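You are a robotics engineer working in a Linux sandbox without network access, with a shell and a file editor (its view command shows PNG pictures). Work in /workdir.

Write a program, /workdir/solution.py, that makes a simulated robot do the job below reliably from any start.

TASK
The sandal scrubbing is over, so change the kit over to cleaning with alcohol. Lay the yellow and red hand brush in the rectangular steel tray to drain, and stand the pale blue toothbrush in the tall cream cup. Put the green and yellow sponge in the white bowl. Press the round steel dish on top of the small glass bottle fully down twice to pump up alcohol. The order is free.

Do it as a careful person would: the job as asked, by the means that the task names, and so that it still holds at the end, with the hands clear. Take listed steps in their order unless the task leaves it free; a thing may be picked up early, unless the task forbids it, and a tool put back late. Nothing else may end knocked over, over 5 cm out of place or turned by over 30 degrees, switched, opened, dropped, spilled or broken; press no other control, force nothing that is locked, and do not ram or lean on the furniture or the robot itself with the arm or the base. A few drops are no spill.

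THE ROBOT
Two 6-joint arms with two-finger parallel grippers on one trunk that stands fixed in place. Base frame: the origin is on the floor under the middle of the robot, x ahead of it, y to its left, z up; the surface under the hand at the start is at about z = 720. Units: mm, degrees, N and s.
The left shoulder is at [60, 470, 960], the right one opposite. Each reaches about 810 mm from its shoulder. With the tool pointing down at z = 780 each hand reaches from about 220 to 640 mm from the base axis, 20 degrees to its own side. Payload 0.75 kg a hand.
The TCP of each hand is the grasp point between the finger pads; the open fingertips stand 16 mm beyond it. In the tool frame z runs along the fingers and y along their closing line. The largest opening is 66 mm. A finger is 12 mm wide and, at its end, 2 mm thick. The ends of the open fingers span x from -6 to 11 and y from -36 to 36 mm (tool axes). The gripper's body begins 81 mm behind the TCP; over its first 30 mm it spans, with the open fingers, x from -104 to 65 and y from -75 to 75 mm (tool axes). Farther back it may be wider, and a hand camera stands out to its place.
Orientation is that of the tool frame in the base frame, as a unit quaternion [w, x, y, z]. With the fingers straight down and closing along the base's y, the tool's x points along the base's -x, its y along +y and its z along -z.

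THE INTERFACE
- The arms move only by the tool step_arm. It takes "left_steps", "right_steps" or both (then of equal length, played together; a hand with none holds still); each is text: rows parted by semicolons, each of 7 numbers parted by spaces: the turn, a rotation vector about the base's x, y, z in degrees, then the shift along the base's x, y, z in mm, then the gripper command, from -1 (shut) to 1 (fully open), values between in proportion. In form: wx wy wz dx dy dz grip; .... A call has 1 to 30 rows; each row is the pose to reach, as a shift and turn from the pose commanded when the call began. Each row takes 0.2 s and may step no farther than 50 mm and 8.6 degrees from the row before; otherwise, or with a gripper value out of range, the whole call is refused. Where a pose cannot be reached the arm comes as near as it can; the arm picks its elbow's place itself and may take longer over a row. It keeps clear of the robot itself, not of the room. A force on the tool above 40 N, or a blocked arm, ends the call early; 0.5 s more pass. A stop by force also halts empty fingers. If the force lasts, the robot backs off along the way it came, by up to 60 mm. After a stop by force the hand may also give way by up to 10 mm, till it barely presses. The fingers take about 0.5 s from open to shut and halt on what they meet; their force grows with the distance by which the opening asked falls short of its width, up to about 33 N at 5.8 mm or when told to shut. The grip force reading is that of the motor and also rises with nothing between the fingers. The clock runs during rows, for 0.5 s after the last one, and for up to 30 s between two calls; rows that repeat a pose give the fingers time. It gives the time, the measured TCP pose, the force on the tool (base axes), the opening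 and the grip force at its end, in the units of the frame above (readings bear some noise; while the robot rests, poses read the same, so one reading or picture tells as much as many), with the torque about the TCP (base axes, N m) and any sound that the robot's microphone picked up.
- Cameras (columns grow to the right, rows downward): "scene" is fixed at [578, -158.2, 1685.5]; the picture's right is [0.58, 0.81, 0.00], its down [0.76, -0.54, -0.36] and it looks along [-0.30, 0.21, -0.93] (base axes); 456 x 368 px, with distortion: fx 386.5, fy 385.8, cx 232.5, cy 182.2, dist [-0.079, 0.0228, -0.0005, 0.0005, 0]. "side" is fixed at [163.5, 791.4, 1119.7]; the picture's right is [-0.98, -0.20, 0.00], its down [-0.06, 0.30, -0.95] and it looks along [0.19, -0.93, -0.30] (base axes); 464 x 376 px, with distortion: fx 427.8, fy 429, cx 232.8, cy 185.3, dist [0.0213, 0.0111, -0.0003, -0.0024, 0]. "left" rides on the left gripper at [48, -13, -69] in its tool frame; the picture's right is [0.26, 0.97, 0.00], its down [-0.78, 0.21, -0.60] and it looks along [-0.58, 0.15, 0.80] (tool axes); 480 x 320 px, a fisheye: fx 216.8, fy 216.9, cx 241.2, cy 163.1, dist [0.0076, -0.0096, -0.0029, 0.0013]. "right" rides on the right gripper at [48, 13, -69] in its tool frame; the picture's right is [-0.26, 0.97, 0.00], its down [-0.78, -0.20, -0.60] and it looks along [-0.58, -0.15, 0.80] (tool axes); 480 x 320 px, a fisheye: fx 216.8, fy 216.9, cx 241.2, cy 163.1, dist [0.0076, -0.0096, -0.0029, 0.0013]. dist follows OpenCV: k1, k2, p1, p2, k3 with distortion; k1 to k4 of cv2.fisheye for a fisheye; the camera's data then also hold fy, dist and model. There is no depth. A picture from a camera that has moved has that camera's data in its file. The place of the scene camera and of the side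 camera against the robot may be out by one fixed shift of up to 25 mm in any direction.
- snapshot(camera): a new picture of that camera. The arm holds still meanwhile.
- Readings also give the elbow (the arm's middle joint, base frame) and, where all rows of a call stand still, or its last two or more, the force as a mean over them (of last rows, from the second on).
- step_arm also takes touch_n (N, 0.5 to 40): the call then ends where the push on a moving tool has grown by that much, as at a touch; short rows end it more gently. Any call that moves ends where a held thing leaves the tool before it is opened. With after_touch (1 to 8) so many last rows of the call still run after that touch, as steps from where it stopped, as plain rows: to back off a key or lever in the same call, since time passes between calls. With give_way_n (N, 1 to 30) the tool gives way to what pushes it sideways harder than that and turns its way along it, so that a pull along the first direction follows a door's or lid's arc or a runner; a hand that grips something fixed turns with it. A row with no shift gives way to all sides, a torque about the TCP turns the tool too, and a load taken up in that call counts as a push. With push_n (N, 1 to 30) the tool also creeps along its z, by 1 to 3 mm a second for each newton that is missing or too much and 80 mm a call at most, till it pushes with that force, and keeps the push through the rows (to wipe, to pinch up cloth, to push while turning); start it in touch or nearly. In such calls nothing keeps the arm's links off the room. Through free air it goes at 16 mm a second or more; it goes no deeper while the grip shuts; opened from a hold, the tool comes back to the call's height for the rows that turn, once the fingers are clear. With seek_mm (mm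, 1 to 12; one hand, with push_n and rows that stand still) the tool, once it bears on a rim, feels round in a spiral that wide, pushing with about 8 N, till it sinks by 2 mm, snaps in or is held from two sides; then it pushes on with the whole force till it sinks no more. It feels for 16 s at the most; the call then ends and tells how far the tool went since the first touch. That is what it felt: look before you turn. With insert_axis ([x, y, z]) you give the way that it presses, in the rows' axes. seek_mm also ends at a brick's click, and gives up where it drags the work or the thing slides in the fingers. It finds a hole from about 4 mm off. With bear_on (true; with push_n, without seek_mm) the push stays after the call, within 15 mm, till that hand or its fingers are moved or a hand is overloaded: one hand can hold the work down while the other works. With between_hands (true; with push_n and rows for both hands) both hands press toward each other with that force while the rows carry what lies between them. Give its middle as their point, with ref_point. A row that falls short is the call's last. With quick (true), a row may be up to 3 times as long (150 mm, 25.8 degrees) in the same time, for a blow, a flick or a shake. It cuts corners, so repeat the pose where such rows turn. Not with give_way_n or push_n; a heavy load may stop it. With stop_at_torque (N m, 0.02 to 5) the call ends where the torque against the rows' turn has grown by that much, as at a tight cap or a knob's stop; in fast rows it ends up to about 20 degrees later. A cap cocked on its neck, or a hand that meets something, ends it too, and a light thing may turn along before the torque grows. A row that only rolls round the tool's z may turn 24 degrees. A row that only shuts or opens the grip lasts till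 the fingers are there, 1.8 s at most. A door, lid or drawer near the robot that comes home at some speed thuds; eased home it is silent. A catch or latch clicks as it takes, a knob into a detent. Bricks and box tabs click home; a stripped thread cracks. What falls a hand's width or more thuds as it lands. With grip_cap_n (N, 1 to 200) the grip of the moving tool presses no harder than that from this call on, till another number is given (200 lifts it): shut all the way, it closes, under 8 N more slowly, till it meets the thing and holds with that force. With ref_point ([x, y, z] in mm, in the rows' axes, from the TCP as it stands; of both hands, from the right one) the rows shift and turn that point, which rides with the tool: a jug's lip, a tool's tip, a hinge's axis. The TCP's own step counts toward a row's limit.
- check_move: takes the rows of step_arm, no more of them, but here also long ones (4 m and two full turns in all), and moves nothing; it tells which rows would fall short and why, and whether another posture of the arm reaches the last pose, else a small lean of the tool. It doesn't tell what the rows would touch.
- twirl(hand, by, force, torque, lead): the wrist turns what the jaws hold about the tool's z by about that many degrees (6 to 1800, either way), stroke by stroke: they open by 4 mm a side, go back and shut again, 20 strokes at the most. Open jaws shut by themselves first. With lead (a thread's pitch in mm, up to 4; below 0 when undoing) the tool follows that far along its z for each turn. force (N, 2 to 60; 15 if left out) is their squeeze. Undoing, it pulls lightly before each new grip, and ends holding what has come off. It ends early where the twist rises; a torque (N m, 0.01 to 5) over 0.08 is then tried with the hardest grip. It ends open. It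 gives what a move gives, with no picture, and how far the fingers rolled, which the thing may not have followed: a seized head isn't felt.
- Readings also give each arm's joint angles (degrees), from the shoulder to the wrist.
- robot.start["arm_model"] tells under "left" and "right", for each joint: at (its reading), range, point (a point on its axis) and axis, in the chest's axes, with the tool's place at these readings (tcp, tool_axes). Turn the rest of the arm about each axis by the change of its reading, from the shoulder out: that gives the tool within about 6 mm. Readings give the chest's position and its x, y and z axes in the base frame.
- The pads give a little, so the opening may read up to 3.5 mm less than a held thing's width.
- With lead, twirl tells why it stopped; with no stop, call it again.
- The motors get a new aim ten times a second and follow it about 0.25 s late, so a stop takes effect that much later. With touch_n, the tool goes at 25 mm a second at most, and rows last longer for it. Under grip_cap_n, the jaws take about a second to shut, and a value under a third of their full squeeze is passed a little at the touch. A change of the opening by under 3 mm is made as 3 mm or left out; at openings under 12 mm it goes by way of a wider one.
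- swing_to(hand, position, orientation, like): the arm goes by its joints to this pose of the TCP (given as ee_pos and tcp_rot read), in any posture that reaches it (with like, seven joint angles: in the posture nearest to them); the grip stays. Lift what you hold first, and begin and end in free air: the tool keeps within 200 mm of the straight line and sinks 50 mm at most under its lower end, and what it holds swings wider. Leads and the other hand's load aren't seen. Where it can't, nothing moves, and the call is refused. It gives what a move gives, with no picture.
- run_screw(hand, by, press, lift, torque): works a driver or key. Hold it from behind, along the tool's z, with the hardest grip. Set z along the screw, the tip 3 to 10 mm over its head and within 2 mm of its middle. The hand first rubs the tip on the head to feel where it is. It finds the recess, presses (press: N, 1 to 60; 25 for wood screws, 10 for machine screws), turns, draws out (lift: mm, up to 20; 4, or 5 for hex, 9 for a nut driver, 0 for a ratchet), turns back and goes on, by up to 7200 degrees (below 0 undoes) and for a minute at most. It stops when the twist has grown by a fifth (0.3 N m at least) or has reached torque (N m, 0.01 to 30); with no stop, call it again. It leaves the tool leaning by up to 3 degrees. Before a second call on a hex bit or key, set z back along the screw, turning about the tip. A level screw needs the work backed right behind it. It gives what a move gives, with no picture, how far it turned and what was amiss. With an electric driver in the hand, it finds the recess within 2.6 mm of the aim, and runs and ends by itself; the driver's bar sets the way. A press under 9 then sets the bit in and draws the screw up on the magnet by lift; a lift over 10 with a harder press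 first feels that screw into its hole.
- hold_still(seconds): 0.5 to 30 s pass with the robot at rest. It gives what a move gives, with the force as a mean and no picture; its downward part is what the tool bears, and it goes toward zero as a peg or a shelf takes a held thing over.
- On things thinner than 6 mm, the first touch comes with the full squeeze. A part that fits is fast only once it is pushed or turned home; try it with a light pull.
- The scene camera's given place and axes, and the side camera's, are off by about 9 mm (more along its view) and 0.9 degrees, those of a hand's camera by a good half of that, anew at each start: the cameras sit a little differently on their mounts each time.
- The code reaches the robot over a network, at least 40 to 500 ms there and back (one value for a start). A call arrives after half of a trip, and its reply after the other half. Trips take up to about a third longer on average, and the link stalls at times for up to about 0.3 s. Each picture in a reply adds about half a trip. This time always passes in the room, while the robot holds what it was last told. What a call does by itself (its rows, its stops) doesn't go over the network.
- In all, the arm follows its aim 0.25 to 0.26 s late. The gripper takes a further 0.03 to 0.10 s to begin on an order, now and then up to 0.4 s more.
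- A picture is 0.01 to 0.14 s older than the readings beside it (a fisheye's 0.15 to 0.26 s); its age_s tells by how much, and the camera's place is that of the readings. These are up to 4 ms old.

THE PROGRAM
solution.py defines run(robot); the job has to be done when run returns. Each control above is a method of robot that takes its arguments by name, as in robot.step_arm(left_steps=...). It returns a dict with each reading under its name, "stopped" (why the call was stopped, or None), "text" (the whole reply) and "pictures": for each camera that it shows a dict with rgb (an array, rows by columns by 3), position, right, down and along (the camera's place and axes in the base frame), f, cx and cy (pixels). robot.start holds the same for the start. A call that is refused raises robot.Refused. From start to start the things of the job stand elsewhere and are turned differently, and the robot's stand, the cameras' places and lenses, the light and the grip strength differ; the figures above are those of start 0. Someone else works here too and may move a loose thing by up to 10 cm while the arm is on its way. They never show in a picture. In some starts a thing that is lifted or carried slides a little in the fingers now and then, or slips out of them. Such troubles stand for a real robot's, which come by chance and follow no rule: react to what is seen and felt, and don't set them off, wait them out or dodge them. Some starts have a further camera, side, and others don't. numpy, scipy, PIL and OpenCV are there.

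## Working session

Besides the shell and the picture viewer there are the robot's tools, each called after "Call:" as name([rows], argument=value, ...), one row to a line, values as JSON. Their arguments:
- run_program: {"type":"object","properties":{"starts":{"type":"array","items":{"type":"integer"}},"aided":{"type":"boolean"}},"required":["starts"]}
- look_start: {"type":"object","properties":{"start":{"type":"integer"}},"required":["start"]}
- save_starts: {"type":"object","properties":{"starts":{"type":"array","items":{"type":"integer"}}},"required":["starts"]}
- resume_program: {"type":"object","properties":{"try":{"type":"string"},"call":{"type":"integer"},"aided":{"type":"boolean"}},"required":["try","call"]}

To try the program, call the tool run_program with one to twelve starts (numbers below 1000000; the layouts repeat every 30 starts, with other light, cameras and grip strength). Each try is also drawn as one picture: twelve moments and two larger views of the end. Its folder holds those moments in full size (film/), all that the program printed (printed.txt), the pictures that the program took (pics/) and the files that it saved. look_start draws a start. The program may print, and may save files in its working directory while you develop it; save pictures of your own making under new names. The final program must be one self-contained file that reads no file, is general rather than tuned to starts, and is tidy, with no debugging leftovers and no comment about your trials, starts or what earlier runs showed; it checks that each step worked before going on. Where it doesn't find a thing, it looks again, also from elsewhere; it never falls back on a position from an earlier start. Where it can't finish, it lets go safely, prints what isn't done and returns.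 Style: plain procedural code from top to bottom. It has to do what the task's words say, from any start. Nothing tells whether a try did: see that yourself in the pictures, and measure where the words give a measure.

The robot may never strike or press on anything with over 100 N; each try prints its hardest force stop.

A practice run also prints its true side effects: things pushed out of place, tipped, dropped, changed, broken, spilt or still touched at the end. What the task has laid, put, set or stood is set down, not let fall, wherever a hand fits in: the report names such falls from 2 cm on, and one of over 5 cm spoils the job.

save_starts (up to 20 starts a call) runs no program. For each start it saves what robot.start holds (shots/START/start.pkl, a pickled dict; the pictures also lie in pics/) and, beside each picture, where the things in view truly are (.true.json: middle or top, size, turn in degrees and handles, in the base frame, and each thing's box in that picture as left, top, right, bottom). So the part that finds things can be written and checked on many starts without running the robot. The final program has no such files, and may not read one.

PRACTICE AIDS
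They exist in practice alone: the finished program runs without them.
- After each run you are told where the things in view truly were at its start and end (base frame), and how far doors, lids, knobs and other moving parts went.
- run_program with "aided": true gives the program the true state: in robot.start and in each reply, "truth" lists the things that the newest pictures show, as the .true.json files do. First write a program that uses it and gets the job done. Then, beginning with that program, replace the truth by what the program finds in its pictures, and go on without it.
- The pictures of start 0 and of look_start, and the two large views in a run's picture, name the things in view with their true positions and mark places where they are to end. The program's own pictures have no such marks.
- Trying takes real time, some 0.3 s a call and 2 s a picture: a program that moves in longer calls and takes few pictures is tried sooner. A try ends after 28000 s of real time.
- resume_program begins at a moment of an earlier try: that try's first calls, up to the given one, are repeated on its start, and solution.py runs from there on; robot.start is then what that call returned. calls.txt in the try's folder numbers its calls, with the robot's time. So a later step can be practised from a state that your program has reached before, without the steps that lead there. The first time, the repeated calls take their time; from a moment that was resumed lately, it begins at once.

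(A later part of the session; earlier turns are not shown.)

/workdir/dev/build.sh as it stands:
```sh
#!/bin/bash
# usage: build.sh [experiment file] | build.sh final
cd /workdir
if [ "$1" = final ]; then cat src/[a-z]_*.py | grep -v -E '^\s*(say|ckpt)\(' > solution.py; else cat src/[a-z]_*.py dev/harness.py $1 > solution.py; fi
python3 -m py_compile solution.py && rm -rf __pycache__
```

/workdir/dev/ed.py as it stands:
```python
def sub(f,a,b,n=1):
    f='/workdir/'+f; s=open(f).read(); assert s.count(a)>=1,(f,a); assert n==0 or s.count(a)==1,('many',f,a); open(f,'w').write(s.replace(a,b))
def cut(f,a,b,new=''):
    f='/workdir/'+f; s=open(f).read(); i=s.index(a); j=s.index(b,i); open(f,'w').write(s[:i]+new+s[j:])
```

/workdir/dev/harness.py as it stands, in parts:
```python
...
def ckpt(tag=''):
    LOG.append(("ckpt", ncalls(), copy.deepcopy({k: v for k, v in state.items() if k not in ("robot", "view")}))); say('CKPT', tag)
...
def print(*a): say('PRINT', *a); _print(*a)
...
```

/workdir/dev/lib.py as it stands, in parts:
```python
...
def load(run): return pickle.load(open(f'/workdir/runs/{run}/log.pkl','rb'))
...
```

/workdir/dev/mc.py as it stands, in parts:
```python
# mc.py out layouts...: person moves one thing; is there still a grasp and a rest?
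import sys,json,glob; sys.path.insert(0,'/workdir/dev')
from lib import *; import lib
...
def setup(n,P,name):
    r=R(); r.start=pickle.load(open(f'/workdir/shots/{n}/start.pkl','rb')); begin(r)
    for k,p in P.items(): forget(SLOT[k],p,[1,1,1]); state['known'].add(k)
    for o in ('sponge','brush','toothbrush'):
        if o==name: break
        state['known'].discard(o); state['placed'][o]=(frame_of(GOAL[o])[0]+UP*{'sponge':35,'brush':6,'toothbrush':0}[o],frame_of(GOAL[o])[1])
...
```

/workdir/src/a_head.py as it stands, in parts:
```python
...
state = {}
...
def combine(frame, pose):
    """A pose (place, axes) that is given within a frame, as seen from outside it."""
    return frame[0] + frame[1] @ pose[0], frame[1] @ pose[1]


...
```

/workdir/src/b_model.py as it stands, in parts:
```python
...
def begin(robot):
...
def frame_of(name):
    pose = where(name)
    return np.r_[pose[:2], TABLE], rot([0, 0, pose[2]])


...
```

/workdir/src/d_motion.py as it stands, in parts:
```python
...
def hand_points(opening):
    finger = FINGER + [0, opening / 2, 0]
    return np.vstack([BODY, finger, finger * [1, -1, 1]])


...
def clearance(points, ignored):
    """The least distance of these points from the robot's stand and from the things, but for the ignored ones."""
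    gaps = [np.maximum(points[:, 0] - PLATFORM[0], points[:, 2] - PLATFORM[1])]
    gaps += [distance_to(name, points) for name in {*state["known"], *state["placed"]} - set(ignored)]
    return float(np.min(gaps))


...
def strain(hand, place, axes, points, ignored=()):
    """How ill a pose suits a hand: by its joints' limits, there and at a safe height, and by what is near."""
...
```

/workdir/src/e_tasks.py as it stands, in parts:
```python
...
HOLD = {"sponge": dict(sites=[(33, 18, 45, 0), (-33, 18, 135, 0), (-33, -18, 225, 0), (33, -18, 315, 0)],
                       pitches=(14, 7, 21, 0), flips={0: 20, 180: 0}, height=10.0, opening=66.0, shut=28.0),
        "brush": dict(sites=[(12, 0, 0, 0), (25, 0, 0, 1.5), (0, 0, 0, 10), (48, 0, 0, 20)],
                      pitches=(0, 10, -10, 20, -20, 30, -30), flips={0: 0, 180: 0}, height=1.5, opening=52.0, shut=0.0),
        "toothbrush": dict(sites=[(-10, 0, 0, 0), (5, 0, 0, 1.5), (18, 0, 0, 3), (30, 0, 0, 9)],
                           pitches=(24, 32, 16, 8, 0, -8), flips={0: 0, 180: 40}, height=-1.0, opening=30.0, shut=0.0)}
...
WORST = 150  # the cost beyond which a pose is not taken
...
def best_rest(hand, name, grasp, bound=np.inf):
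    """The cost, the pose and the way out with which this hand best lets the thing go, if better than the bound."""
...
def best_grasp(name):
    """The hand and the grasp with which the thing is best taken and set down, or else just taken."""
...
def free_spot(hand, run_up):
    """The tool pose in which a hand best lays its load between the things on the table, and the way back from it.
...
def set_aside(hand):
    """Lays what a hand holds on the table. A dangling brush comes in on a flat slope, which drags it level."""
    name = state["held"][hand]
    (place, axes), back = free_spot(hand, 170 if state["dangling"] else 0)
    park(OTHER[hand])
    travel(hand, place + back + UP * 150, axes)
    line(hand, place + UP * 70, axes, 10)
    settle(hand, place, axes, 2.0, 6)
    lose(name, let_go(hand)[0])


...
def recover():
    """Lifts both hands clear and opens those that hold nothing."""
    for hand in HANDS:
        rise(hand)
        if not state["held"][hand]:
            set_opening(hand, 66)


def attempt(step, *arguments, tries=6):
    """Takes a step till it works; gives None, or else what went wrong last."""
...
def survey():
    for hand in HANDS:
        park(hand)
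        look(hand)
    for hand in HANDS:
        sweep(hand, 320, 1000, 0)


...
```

```bash
cd /workdir && python3 - <<'EOF'
import sys; sys.path.insert(0,'/workdir/dev')
from ed import *
sub('src/e_tasks.py','''sites=[(12, 0, 0, 0), (25, 0, 0, 1.5), (0, 0, 0, 10), (48, 0, 0, 20)],''','''sites=[(12, 0, 0, 0), (25, 0, 0, 4), (0, 0, 0, 10), (48, 0, 0, 20), (-25, 0, 0, 40), (-60, 0, 0, 50)],''')
sub('src/e_tasks.py','''sites=[(-10, 0, 0, 0), (5, 0, 0, 1.5), (18, 0, 0, 3), (30, 0, 0, 9)],''','''sites=[(-10, 0, 0, 0), (5, 0, 0, 1.5), (18, 0, 0, 3), (30, 0, 0, 9), (-50, 0, 0, 40)],''')
EOF
cat > dev/mc2.py <<'EOF'
import sys; sys.path.insert(0,'/workdir/dev')
from mc import *
C=sum([pickle.load(open(f,'rb')) for f in ('/tmp/mc0.pkl','/tmp/mc1.pkl')],[])
for n,thing,name,P,res in C:
    if res[0]!='ok' or res[1]>90:
        setup(n,P,name); out=[]; lib.say=lambda *a: out.append(a)
        try:
            hand,grasp=best_grasp(name); c=best_rest(hand,name,grasp,2*WORST); s=strain(hand,*combine(frame_of(name),grasp),hand_points(HOLD[name]['opening']),(name,))
            p,A=combine(frame_of(name),grasp); g=clearance(p+hand_points(HOLD[name]['opening'])@A.T,(name,))
            print(n,thing,res[0],round(res[1]),'->',hand,round(out[0][3]),out[0][4],'strain',round(s),'gap',round(g),'rest',round(c[0]))
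        except Trouble: print(n,thing,res,'-> NOGRASP',P[name],{k:P[k] for k in ('cup','bowl','tray')})
EOF
python3 dev/mc2.py
```

```text
0 cup ('NOGRASP', 0) -> NOGRASP [ 468.   34. -173.] {'cup': array([442.7,  61.9,  21.3]), 'bowl': array([ 490., -115.,  178.]), 'tray': array([471., 271., -97.])}
2 tray ok 99 -> left 50 [-60.    0.    1.5] strain 0 gap 18 rest 0
5 brush ok 114 -> left 82 [-60.    0.    4.2] strain 21 gap 8 rest 0
5 brush NOGRASP 0 -> left 55 [-60.    0.    3.6] strain 0 gap 20 rest 1
7 brush ok 94 -> left 58 [-60.    0.    1.5] strain 7 gap 12 rest 1
10 brush ('NOGRASP', 0) -> NOGRASP [299.3  20.1  84.5] {'cup': array([ 463.,  174., -136.]), 'bowl': array([452., -87., -95.]), 'tray': array([ 316.,  250., -179.])}
10 brush ok 126 -> left 128 [12.   0.   4.2] strain 117 gap 0 rest 0
10 toothbrush ok 147 -> right 147 [30.   0.   3.7] strain 57 gap 2 rest 38
11 brush ('NOGRASP', 0) -> NOGRASP [352.1 -26.4  -0.4] {'cup': array([506.,  12., -18.]), 'bowl': array([ 502., -228.,    8.]), 'tray': array([429., 233., 173.])}
12 toothbrush ok 99 -> left 99 [18.   0.   2.9] strain 29 gap 62 rest 14
12 toothbrush NOREST 153 -> right 153 [5.  0.  0.7] strain 1 gap 19 rest 300
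13 toothbrush NOREST 165 -> right 165 [-10.    0.   -0.2] strain 5 gap 26 rest 300
13 toothbrush NOREST 187 -> right 187 [-10.    0.    1.4] strain 16 gap 13 rest 300
15 brush ok 124 -> left 82 [-60.    0.    7.2] strain 8 gap 16 rest 4
15 toothbrush NOREST 153 -> right 153 [-10.    0.   -0.2] strain 1 gap 16 rest 300
15 toothbrush NOREST 152 -> right 152 [-10.    0.    0.7] strain 1 gap 15 rest 300
18 cup ('NOGRASP', 0) -> NOGRASP [265.  75. 106.] {'cup': array([353.3,  35.5, -85.5]), 'bowl': array([ 432., -112., -164.]), 'tray': array([298., 316.,  55.])}
18 cup ok 103 -> left 103 [18.   0.   2.9] strain 33 gap 5 rest 14
18 cup ok 103 -> left 103 [18.   0.   2.9] strain 33 gap 5 rest 14
18 cup ok 103 -> left 103 [18.   0.   2.9] strain 33 gap 5 rest 14
18 cup ok 103 -> left 103 [18.   0.   2.9] strain 33 gap 5 rest 14
18 cup ok 103 -> left 103 [18.   0.   2.9] strain 33 gap 5 rest 14
```

```bash
cd /workdir && python3 - <<'EOF'
import sys; sys.path.insert(0,'/workdir/dev')
from ed import *
sub('src/e_tasks.py','''    """Lays what a hand holds on the table. A dangling brush comes in on a flat slope, which drags it level."""
    name = state["held"][hand]
    (place, axes), back = free_spot(hand, 170 if state["dangling"] else 0)
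''','''    """Lays what a hand holds on the table. A dangling brush comes in on a flat slope, its heavier end trailing."""
    name, run_up = state["held"][hand], 170 if state["grasp"][hand][0][0] > 4 else -170
    (place, axes), back = free_spot(hand, run_up if state["dangling"] else 0)
''')
sub('src/e_tasks.py','''        "brush": dict(sites=[(12, 0, 0, 0), (25, 0, 0, 4), (0, 0, 0, 10), (48, 0, 0, 20), (-25, 0, 0, 40), (-60, 0, 0, 50)],
''','''        "brush": dict(sites=[(12, 0, 0, 0), (25, 0, 0, 4), (0, 0, 0, 10), (48, 0, 0, 20), (-60, 0, 0, 50)],
''')
sub('src/e_tasks.py',''', (30, 0, 0, 9), (-50, 0, 0, 40)],''',''', (30, 0, 0, 9)],''')
EOF
cat > dev/exp17.py <<'EOF'
def experiment(robot):
    begin(robot); survey(); HOLD['brush']['sites'] = [(-60, 0, 0, 0)]
    ckpt(); attempt(stow, 'brush'); recover()
EOF
dev/build.sh dev/exp17.py
```

```text
(no output)
```

Call:
run_program(starts=[95,98,99,103,105], aided=true)

```text
start 95: the program ran to its end; ended at 343 s after 172 calls; force stops 0; side effects: hand brush is still touched; picture: runs/036_start95/film.png
truly, at the start (base frame, mm): yellow hand brush middle [340.0, 130.0, 732.0], turned 0.0 degrees; steel dish for used swabs middle [355.0, 234.0, 729.0], turned -11.0 degrees; pale blue toothbrush middle [388.0, 34.0, 727.0], turned 2.0 degrees; cream brush cup middle [497.0, 226.0, 768.0], turned -170.0 degrees; sponge middle [319.0, -106.0, 736.0]; white bowl middle [470.0, -126.0, 750.0], turned -108.0 degrees; steel pump dish middle [380.0, -290.0, 815.0], slid to -0.0 (shut 0.0, open 6.0); steel pump collar middle [380.0, -290.0, 768.0], turned -90.0 degrees; glass pump bottle middle [380.0, -290.0, 760.0], turned -90.0 degrees; nail brush middle [520.0, -300.0, 737.0],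 turned -90.0 degrees
truly, at the end (base frame, mm): yellow hand brush middle [359.0, 111.0, 986.0], turned -4.0 degrees; steel dish for used swabs middle [355.0, 234.0, 729.0], turned -11.0 degrees; pale blue toothbrush middle [388.0, 34.0, 727.0], turned 2.0 degrees; cream brush cup middle [497.0, 226.0, 768.0], turned -170.0 degrees; sponge middle [319.0, -106.0, 736.0]; white bowl middle [470.0, -126.0, 750.0], turned -108.0 degrees; steel pump dish middle [380.0, -290.0, 815.0], slid to -0.0 (shut 0.0, open 6.0); steel pump collar middle [380.0, -290.0, 768.0], turned -90.0 degrees; glass pump bottle middle [380.0, -290.0, 760.0], turned -90.0 degrees; nail brush middle [520.0, -300.0, 737.0], turned -90.0 degrees
truly, parts that move: steel pump dish slides from 0 (shut) to 6 (open) mm: -0 at the start, -0 to -0 on the way, -0 at the end
the brush has turned in the fingers
the brush has turned in the fingers
the brush has turned in the fingers
the brush has turned in the fingers
the brush has turned in the fingers
the brush has turned in the fingers

start 98: the program ran to its end; ended at 95 s after 51 calls; force stops 0; side effects: none; picture: runs/036_start98/film.png
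truly, at the start (base frame, mm): yellow hand brush middle [335.0, 189.0, 732.0], turned 20.0 degrees; steel dish for used swabs middle [328.0, 327.0, 729.0], turned 51.0 degrees; pale blue toothbrush middle [357.0, -11.0, 727.0], turned 172.0 degrees; cream brush cup middle [499.0, 133.0, 768.0], turned 131.0 degrees; sponge middle [296.0, -102.0, 736.0]; white bowl middle [507.0, -150.0, 750.0], turned -93.0 degrees; steel pump dish middle [380.0, -290.0, 815.0], slid to -0.0 (shut 0.0, open 6.0); steel pump collar middle [380.0, -290.0, 768.0], turned -90.0 degrees; glass pump bottle middle [380.0, -290.0, 760.0], turned -90.0 degrees
truly, at the end (base frame, mm): yellow hand brush middle [314.0, 309.0, 738.0], turned 50.0 degrees; steel dish for used swabs middle [328.0, 327.0, 729.0], turned 51.0 degrees; pale blue toothbrush middle [357.0, -11.0, 727.0], turned 172.0 degrees; cream brush cup middle [499.0, 133.0, 768.0], turned 131.0 degrees; sponge middle [296.0, -102.0, 736.0]; white bowl middle [507.0, -150.0, 750.0], turned -93.0 degrees; steel pump dish middle [380.0, -290.0, 815.0], slid to -0.0 (shut 0.0, open 6.0); steel pump collar middle [380.0, -290.0, 768.0], turned -90.0 degrees; glass pump bottle middle [380.0, -290.0, 760.0], turned -90.0 degrees; nail brush middle [520.0, -300.0, 737.0], turned -90.0 degrees
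truly, parts that move: steel pump dish slides from 0 (shut) to 6 (open) mm: -0 at the start, -0 to -0 on the way, -0 at the end

start 99: the program ran to its end; ended at 109 s after 56 calls; force stops 0; side effects: none; picture: runs/036_start99/film.png
truly, at the start (base frame, mm): yellow hand brush middle [309.0, 168.0, 732.0], turned 44.0 degrees; steel dish for used swabs middle [300.0, 358.0, 729.0], turned -130.0 degrees; pale blue toothbrush middle [307.0, -44.0, 727.0], turned -2.0 degrees; cream brush cup middle [487.0, 117.0, 768.0], turned 107.0 degrees; sponge middle [303.0, -192.0, 736.0]; white bowl middle [475.0, -59.0, 750.0], turned -106.0 degrees; steel pump dish middle [380.0, -290.0, 815.0], slid to -0.0 (shut 0.0, open 6.0); steel pump collar middle [380.0, -290.0, 768.0], turned -90.0 degrees; glass pump bottle middle [380.0, -290.0, 760.0], turned -90.0 degrees; nail brush middle [520.0, -300.0, 737.0], turned -90.0 degrees
truly, at the end (base frame, mm): yellow hand brush middle [313.0, 378.0, 738.0], turned -129.0 degrees; steel dish for used swabs middle [300.0, 358.0, 729.0], turned -130.0 degrees; pale blue toothbrush middle [307.0, -44.0, 727.0], turned -2.0 degrees; cream brush cup middle [487.0, 117.0, 768.0], turned 107.0 degrees; sponge middle [303.0, -192.0, 736.0]; white bowl middle [475.0, -59.0, 750.0], turned -106.0 degrees; steel pump dish middle [380.0, -290.0, 815.0], slid to -0.0 (shut 0.0, open 6.0); steel pump collar middle [380.0, -290.0, 768.0], turned -90.0 degrees; glass pump bottle middle [380.0, -290.0, 760.0], turned -90.0 degrees; nail brush middle [520.0, -300.0, 737.0], turned -90.0 degrees
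truly, parts that move: steel pump dish slides from 0 (shut) to 6 (open) mm: -0 at the start, -0 to -0 on the way, -0 at the end; right box flap turns from -25 (shut) to 165 (open) degrees: -0.3 at the start, -0.3 to -0.3 on the way, -0.3 at the end

start 103: the program ran to its end; ended at 102 s after 48 calls; force stops 0; side effects: none; picture: runs/036_start103/film.png
truly, at the start (base frame, mm): yellow hand brush middle [340.0, 130.0, 732.0], turned 0.0 degrees; steel dish for used swabs middle [335.0, 286.0, 729.0], turned -54.0 degrees; pale blue toothbrush middle [425.0, 4.0, 727.0], turned -19.0 degrees; cream brush cup middle [482.0, 256.0, 768.0], turned -99.0 degrees; sponge middle [331.0, -142.0, 736.0]; white bowl middle [501.0, -144.0, 750.0], turned -178.0 degrees; steel pump dish middle [380.0, -290.0, 815.0], slid to -0.0 (shut 0.0, open 6.0); steel pump collar middle [380.0, -290.0, 768.0], turned -90.0 degrees; glass pump bottle middle [380.0, -290.0, 760.0], turned -90.0 degrees; nail brush middle [520.0, -300.0, 737.0], turned -90.0 degrees
truly, at the end (base frame, mm): yellow hand brush middle [322.0, 305.0, 738.0], turned -53.0 degrees; steel dish for used swabs middle [335.0, 286.0, 729.0], turned -54.0 degrees; pale blue toothbrush middle [425.0, 4.0, 727.0], turned -19.0 degrees; cream brush cup middle [482.0, 256.0, 768.0], turned -99.0 degrees; sponge middle [331.0, -142.0, 736.0]; white bowl middle [501.0, -144.0, 750.0], turned -178.0 degrees; steel pump dish middle [380.0, -290.0, 815.0], slid to -0.0 (shut 0.0, open 6.0); steel pump collar middle [380.0, -290.0, 768.0], turned -90.0 degrees; glass pump bottle middle [380.0, -290.0, 760.0], turned -90.0 degrees; nail brush middle [520.0, -300.0, 737.0], turned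 -90.0 degrees
truly, parts that move: steel pump dish slides from 0 (shut) to 6 (open) mm: -0 at the start, -0 to -0 on the way, -0 at the end; right box flap turns from -25 (shut) to 165 (open) degrees: -0.3 at the start, -0.3 to -0.3 on the way, -0.3 at the end

start 105: the program ran to its end; ended at 156 s after 68 calls; force stops 0; side effects: none; picture: runs/036_start105/film.png
truly, at the start (base frame, mm): yellow hand brush middle [402.0, 28.0, 732.0], turned -175.0 degrees; steel dish for used swabs middle [291.0, 210.0, 729.0], turned -59.0 degrees; pale blue toothbrush middle [372.0, -35.0, 727.0], turned 0.0 degrees; cream brush cup middle [469.0, 202.0, 768.0], turned 155.0 degrees; sponge middle [330.0, -216.0, 736.0]; white bowl middle [494.0, -191.0, 750.0], turned -149.0 degrees; steel pump dish middle [380.0, -340.0, 815.0], slid to -0.0 (shut 0.0, open 6.0); steel pump collar middle [380.0, -340.0, 768.0], turned -90.0 degrees; glass pump bottle middle [380.0, -340.0, 760.0], turned -90.0 degrees; nail brush middle [520.0, -350.0, 737.0], turned -90.0 degrees
truly, at the end (base frame, mm): yellow hand brush middle [296.0, 187.0, 738.0], turned 103.0 degrees; steel dish for used swabs middle [291.0, 210.0, 729.0], turned -59.0 degrees; pale blue toothbrush middle [372.0, -35.0, 727.0], turned 0.0 degrees; cream brush cup middle [469.0, 202.0, 768.0], turned 155.0 degrees; sponge middle [330.0, -216.0, 736.0]; white bowl middle [494.0, -191.0, 750.0], turned -149.0 degrees; steel pump dish middle [380.0, -340.0, 815.0], slid to -0.0 (shut 0.0, open 6.0); steel pump collar middle [380.0, -340.0, 768.0], turned -90.0 degrees; glass pump bottle middle [380.0, -340.0, 760.0], turned -90.0 degrees; nail brush middle [520.0, -350.0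, 737.0], turned -90.0 degrees
truly, parts that move: steel pump dish slides from 0 (shut) to 6 (open) mm: -0 at the start, -0 to -0 on the way, -0 at the end
the brush has moved
```

```bash
cd /workdir; ls; ls dev src; cat src/a_head.py src/b_model.py
```

```text
dev
pics
runs
shots
solution.py
src
start0
view
dev:
E.pkl
E2.pkl
build.sh
collect.py
cover.py
crops.py
ctl.py
data.py
dbg.py
ed.py
ends.py
errm.py
ex1r.py
exp1.py
exp10.py
exp11.py
exp12.py
exp13.py
exp14.py
exp15.py
exp16.py
exp17.py
exp2.py
exp3.py
exp4.py
exp5.py
exp6.py
exp7.py
exp8.py
exp9.py
fing.pkl
fing.py
flank.py
fric.py
fric2.py
fric3.py
fric4.py
geo.py
harness.py
held_old.py
heldpics.py
inhand.py
inhand2.py
inhand3.py
lay.py
lib.py
mc.py
mc2.py
mcsum.py
mont.py
motion.py
moves.py
mv.py
odd.pkl
odd.py
odd2.py
odd3.py
odd4.py
odd5.py
odd6.py
odd7.py
odd8.py
odd9.py
piv.py
plan.py
pm.py
pumpv.pkl
pumpv.py
pv.py
rel.py
replay.py
says.py
scan.py
scan2.py
shape.py
slide2.py
slides.py
spots.py
stat.py
sum.py
tr.py
truefit.py
vt2_0.pkl
vt2_1.pkl
vt2r.py
vtest1.py
vtest2.py
vtest3.py
wide.py

src:
a_head.py
b_model.py
c_vision.py
d_motion.py
e_tasks.py
"""Puts the hand brush, the toothbrush and the sponge away and pumps the alcohol bottle twice.

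The hand cameras find the things by their outlines. The same fits calibrate the arms'
joint readings, so that things and fingertips are known in one frame. Units: mm, degrees, N.
"""
from itertools import product

import cv2
import numpy as np
from scipy.ndimage import map_coordinates
from scipy.spatial.distance import cdist
from scipy.spatial.transform import Rotation

TABLE = 720.0
UP = np.array([0.0, 0.0, 1.0])
HANDS = ("left", "right")
OTHER = {"left": "right", "right": "left"}
SIDE = {"left": -1.0, "right": 1.0}

state = {}


class Trouble(Exception):
    """A step did not work; the text says why."""


class Missing(Trouble):
    """A thing was not found anywhere on the table."""


def rot(vector):
    return cv2.Rodrigues(np.radians(np.asarray(vector, float)))[0]


def rotvec(matrix):
    return np.degrees(Rotation.from_matrix(matrix).as_rotvec())


def unit(vector):
    return vector / np.linalg.norm(vector, axis=-1, keepdims=True)


def heading(yaw):
    return np.array([np.cos(np.radians(yaw)), np.sin(np.radians(yaw)), 0.0])


def combine(frame, pose):
    """A pose (place, axes) that is given within a frame, as seen from outside it."""
    return frame[0] + frame[1] @ pose[0], frame[1] @ pose[1]


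def invert(pose):
    return -pose[0] @ pose[1], pose[1].T


# ---------------------------------------------------------------- arm geometry

SHOULDER = {"left": np.array([60.0, 470.0, 960.0]), "right": np.array([60.0, -470.0, 960.0])}
UPPER_ARM, FOREARM, HAND_LENGTH, ARM_BEND = 305.9, 300.0, 200.0, 11.31
LIMITS = np.array([[-120, 120], [-60, 68], [24, 165], [-150, 150], [14, 122], [-170, 170]], float)
WRIST_TO_TOOL = np.array([[0.0, 0.0, 1.0], [0.0, 1.0, 0.0], [-1.0, 0.0, 0.0]])
DOWN = np.diag([-1.0, 1.0, -1.0])
TIP = np.array([4.0, 0.0, 16.0])


def forward(hand, q):
    """Place and axes of the tool at these joint angles."""
    side = SIDE[hand]
    waist = rot([0, 0, side * q[0]])
    elbow = SHOULDER[hand] + waist @ rot([0, q[1] + ARM_BEND, 0]) @ (UP * UPPER_ARM)
    forearm = waist @ rot([0, q[1] + q[2] - 90, 0])
    axes = (forearm @ rot([side * q[3], 0, 0]) @ rot([0, q[4], 0]) @ rot([side * q[5], 0, 0])
            @ WRIST_TO_TOOL)
    return elbow + forearm[:, 0] * FOREARM + axes[:, 2] * HAND_LENGTH, axes


def inverse(hand, place, axes):
    """Joint angles for a tool pose; the arm is stretched toward a pose that is too far."""
    side = SIDE[hand]
    wrist = place - axes[:, 2] * HAND_LENGTH - SHOULDER[hand]
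    span = np.clip(np.linalg.norm(wrist), 50.0, UPPER_ARM + FOREARM - 0.5)
    waist = np.degrees(np.arctan2(wrist[1], wrist[0]))
    rise = np.arctan2(wrist[2], np.hypot(wrist[0], wrist[1]))
    upper = np.arccos((UPPER_ARM ** 2 + span ** 2 - FOREARM ** 2) / (2 * UPPER_ARM * span))
    lower = np.arccos((FOREARM ** 2 + span ** 2 - UPPER_ARM ** 2) / (2 * FOREARM * span))
    shoulder = 90 - np.degrees(rise + upper) - ARM_BEND
    pitch = np.degrees(lower - rise)
    m = (rot([0, 0, waist]) @ rot([0, pitch, 0])).T @ axes @ WRIST_TO_TOOL.T
    return np.array([side * waist, shoulder, pitch + 90 - shoulder,
                     side * np.degrees(np.arctan2(m[1, 0], -m[2, 0])),
                     np.degrees(np.arccos(np.clip(m[0, 0], -1, 1))),
                     side * np.degrees(np.arctan2(m[0, 1], m[0, 2]))])


# ---------------------------------------------------------------- what the things look like

def curve(corners, step, closed=True):
    """Evenly spaced points on a counter-clockwise polyline, with their outward normals."""
    corners = np.array([*corners, corners[0]] if closed else corners, float)
    along = np.r_[0, np.cumsum(np.linalg.norm(np.diff(corners, axis=0), axis=1))]
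    count = round(along[-1] / step)
    at = (np.arange(count) + 0.5) * along[-1] / count
    points, ahead, behind = (np.c_[np.interp(at + d, along, corners[:, 0]), np.interp(at + d, along, corners[:, 1])]
                             for d in (0, 1, -1))
    return points, unit(ahead - behind) @ [[0, -1], [1, 0]]


def rounded(half_length, half_width, radius, step=5.0):
    corners = [np.array([sx * (half_length - radius), sy * (half_width - radius)]) + radius * heading(90 * k + a)[:2]
               for k, (sx, sy) in enumerate([(1, 1), (-1, 1), (-1, -1), (1, -1)]) for a in range(0, 91, 5)]
    return curve(corners, step)


def ring(radius, step=5.0):
    return rounded(radius, radius, radius, step)


def shifted(outline, x, y):
    return outline[0] + [x, y], outline[1]


def mirrored(profile, step=5.0, closed=True):
    """Outline from half widths along the length, running from the +x end round to it."""
    return curve([(x, w) for x, w in profile[::-1]] + [(x, -w) for x, w in profile], step, closed)


def edge(outline, far, near, channel, kind, least, slants=(-9.0, 9.0)):
    """An outline: its heights where it faces away from and toward the camera, how it shows,
    and between which slants of the line of sight the thing itself does not hide it."""
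    return dict(points=outline[0], normals=outline[1], far=TABLE + far, near=TABLE + near,
                channel=channel, kind=kind, least=least, slants=slants)


def either_way(*posture):
    """A posture and its mirror image."""
    return [list(posture), [dict(part, points=part["points"] * [1, -1], normals=part["normals"] * [1, -1])
                            for part in posture]]


def red_band(half_width, height):
    """The two ends of the red band on the brush's handle."""
    return [edge(curve([(x, -y), (x, y)], 2.5, False), height, height, "red", "rise", 0.12)
            for x, y in ((-8, half_width), (-55.5, -0.82 * half_width))]


BRUSH = mirrored([(-77.3, 2), (-75, 7.5), (-70.5, 11.5), (-64, 13.3), (-55, 13), (-35, 10.8), (-22, 12.5),
                  (-8, 15.7), (71, 15.7), (75.5, 14), (77.3, 10)])
HANDLE = mirrored([(-88.3, 1), (-86.5, 3.3), (-82, 4.7), (-60, 5.3), (-35, 5.9), (-10, 5.6), (10, 4.7), (30, 3.2),
                   (45, 2.5), (52, 2.8)], 5.0, False)
EDGES = {
    "sponge": [edge(rounded(46.6, 31.6, 8), 30.4, 25.3, "green", "rise", 0.08)],
    "brush": [edge(BRUSH, 20.5, 16.3, "warm", "rise", 0.15), *red_band(11, 23)],
    "toothbrush": [edge(HANDLE, 5.5, 4.4, "blue", "rise", 0.05),
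                   edge(shifted(rounded(13.5, 5, 1, 4.0), 74.5, 0), 13, 7, "light", "fall", 0.08)],
    "tray": [edge(rounded(63.1, 43.1, 12), 17, 18.5, "light", "fall", 0.12),
             edge(rounded(56, 36, 7, 8.0), 8, 8, "light", "rise", 0.12, (-9, 0.4))],
    "bowl": [edge(ring(54.8, 8.0), 59.4, 57.4, "light", "valley", 0.025),
             edge(ring(53.4, 8.0), 59, 59, "light", "rise", 0.12, (-9, 0.25)),
             edge(ring(45.3, 8.0), 17.5, 17.5, "teal", "rise", 0.015, (-9, 0.1))],
    "cup": [edge(ring(37.0, 4.0), 94.2, 94.2, "light", "ridge", 0.035)],
    "pump": [edge(ring(7.2, 2.5), 96, 96, "light", "fall", 0.06),
             edge(ring(16.3, 3.0), 99.5, 99.5, "light", "any", 0.06, (-9, 0.05)),
             edge(ring(19.0, 3.0), 79, 79, "light", "rise", 0.15, (0, 9)),
             edge(ring(21.6, 3.0), 68, 68, "teal", "fall", 0.018, (-0.05, 9))],
}
# How a thing may lie once it has been lost: as before, upside down, or on either side.
POSTURES = {
    "sponge": [EDGES["sponge"], [edge(rounded(47.5, 32.5, 8), 30.5, 9, "warm", "rise", 0.12)],
               *either_way(edge(curve([(-47, 8), (-47, -16), (47, -16), (47, 8)], 5.0, False), 63, 3, "warm", "rise", 0.12),
                           edge(curve([(40, 8), (-40, 8)], 5.0, False), 65, 65, "warm", "rise", 0.12),
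                           edge(curve([(40, 16), (-40, 16)], 3.0, False), 63, 3, "green", "rise", 0.06))],
    "brush": [EDGES["brush"], [edge(BRUSH, 18, 14, "warm", "rise", 0.15), *red_band(11, 20)],
              [edge(rounded(77, 4.1, 3), 24.4, 12.4, "warm", "rise", 0.15), *red_band(3.8, 29)]],
    "toothbrush": [EDGES["toothbrush"],
                   [edge(HANDLE, 7, 5, "blue", "rise", 0.05),
                    edge(curve([(55, -4), (63, -6), (82, -6), (88, -2), (88, 2), (82, 6), (63, 6), (55, 4)], 4.0, False),
                         14, 12, "blue", "rise", 0.05)],
                   *either_way(edge(curve([(-88, -4), (-84, -5.6), (-30, -4.2), (0, -2.8), (20, -2.6), (60, -4.5),
                                           (88, -4.3), (88, -0.3), (60, -0.5), (20, 3.4), (0, 4.2), (-30, 2.2),
                                           (-84, -0.4), (-88, -2)], 5.0), 8, 4, "blue", "rise", 0.05),
                               edge(curve([(87, 2), (87, 11), (61, 10.5), (61, 2)], 2.0, False), 10, 3, "light", "rise", 0.05))],
}
SYMMETRY = {"sponge": 180, "brush": 360, "toothbrush": 360, "tray": 180, "bowl": 0, "cup": 0, "pump": 0}
THINGS = tuple(EDGES)
GOAL = {"brush": "tray", "sponge": "bowl", "toothbrush": "cup"}
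CONTENT = {vessel: name for name, vessel in GOAL.items()}

# The share of an outline that has to fit for a thing to be found, and to be confirmed where it was.
GOOD_FIT = {**dict.fromkeys(THINGS, 0.7), "tray": 0.65, "pump": 0.55}
FAIR_FIT = {**dict.fromkeys(THINGS, 0.6), "tray": 0.54, "bowl": 0.4, "cup": 0.4, "pump": 0.45}
GLIMPSE = 0.12  # the least share of an outline in view by which a thing can be confirmed
SIGHT = {**dict.fromkeys(THINGS, 520), "pump": 430}

# Half length, half width, corner radius and height of the room that each thing takes up.
BULK = {"sponge": (47, 32, 8, 32), "brush": (78, 16, 8, 24), "toothbrush": (89, 6, 4, 15),
        "tray": (65, 45, 14, 18), "bowl": (55, 55, 55, 59), "cup": (38, 38, 38, 95),
        "pump": (33, 33, 33, 101)}
WIDTHS = {"brush": (12, 40), "sponge": (20, 36), "toothbrush": (2, 16)}  # finger openings that tell of a hold

# Silhouette of the finger near the hand camera and of the far one: x, outward from the pad, z.
FINGER_EDGES = np.array([[[15.85, 11.58, -15], [10.28, -0.75, 13.31], [-1.56, -0.09, 16.44], [-5.53, 0.09, -20]],
                         [[15.68, 11.55, -15], [9.09, -0.08, 15.54], [-1.06, -0.02, 15.71], [-8.76, 0.02, -20]]])
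# Cuts through a finger: z, x from and to, outward from the pad from and to.
FINGER_CUTS = np.array([[16, -2, 10, 0, 2], [-15, -10, 17, 0, 13], [-42, -22, 24, 1, 24],
                        [-50, -25, 33, 2, 27], [-58, -25, 33, 3, 28], [-66, -22, 24, 6, 27],
                        [-81, -20, 22, 8, 27]], float)


# ---------------------------------------------------------------- the estimate

# For each hand: errors of its six joint readings, of its base's place and of its camera's aim,
# and a passing error of the tool's pose. For each thing: x, y and yaw.
HAND_SPREAD = np.array([0.9, 0.6, 0.8, 2.2, 1.4, 2.2, 3, 3, 2.5, 0.3, 0.3, 0.3, 0.9, 0.9, 0.9, 0.22, 0.22, 0.18])
DRIFT = np.r_[0.02 * HAND_SPREAD, 0.02 * HAND_SPREAD, np.full(3 * len(THINGS), 0.1)]
SLOT = {hand: 18 * k + np.arange(18) for k, hand in enumerate(HANDS)}
SLOT.update({name: 36 + 3 * k + np.arange(3) for k, name in enumerate(THINGS)})


def begin(robot):
    spread = np.r_[HAND_SPREAD, HAND_SPREAD, np.full(3 * len(THINGS), 100.0)]
    state.update(robot=robot, mean=np.zeros(len(spread)), cov=np.diag(spread ** 2), strokes=0)
    state.update(known=set(), lost=set(), placed={}, edges=dict(EDGES), hints={}, doubts={}, roll=0)
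    state.update(mount={}, outlines={hand: [] for hand in HANDS}, white={})
    state.update(opening=dict.fromkeys(HANDS, 66.0), held=dict.fromkeys(HANDS), grasp={}, dangling=False)
    note(robot.start)


def note(reading):
    """Keeps the newest readings, and the joint angles that go with their tool poses."""
    state.update(reading=reading, joints={})
    for hand in HANDS:
        axes = Rotation.from_quat(np.roll(reading[hand + "_tcp_rot"], -1)).as_matrix()
        state["joints"][hand] = inverse(hand, np.array(reading[hand + "_ee_pos"], float), axes)


def forget(slots, values, spread):
    """Starts these entries of the estimate afresh."""
    state["mean"][slots] = values
    state["cov"][slots, :] = 0
    state["cov"][:, slots] = 0
    state["cov"][slots, slots] = np.square(spread)


def lose(name, spot):
    """Gives a thing up as missing; it is to be looked for at this spot first."""
    state["known"].discard(name)
    state["lost"].add(name)
    state["hints"][name] = (1.0, spot[:2])


def exact(name):
    """Whether a thing lies so that its outline is known well enough to calibrate the arms by it."""
    return state["edges"][name] is EDGES[name]


def where(name):
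    return state["mean"][SLOT[name]].copy()


def frame_of(name):
    pose = where(name)
    return np.r_[pose[:2], TABLE], rot([0, 0, pose[2]])


def joints(hand):
    return state["joints"][hand].copy()


def width(hand):
    return float(state["reading"][hand + "_width"])


def tool_pose(hand, mean=None):
    """Where the tool truly is, as far as the estimate tells."""
    error = (state["mean"] if mean is None else mean)[SLOT[hand]]
    place, axes = forward(hand, joints(hand) + error[:6])
    return place + error[6:9] + error[12:15], rot(error[15:18]) @ axes


def joints_for(hand, place, axes):
    """The joint readings at which the tool truly has this pose."""
    error = state["mean"][SLOT[hand]]
    return inverse(hand, place - error[6:9] - error[12:15], rot(-error[15:18]) @ axes) - error[:6]


def reachable(hand, place, axes, margin=0.0):
    q = joints_for(hand, place, axes)
    return bool(np.all(q > LIMITS[:, 0] + margin) and np.all(q < LIMITS[:, 1] - margin))


def mount_pose(hand, mean=None):
    """The hand camera in the tool's frame."""
    place, axes = state["mount"][hand]
    turn = rot((state["mean"] if mean is None else mean)[SLOT[hand][9:12]])
    return TIP + turn @ (place - TIP), turn @ axes


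def camera_pose(hand, mean=None):
    return combine(tool_pose(hand, mean), mount_pose(hand, mean))
```

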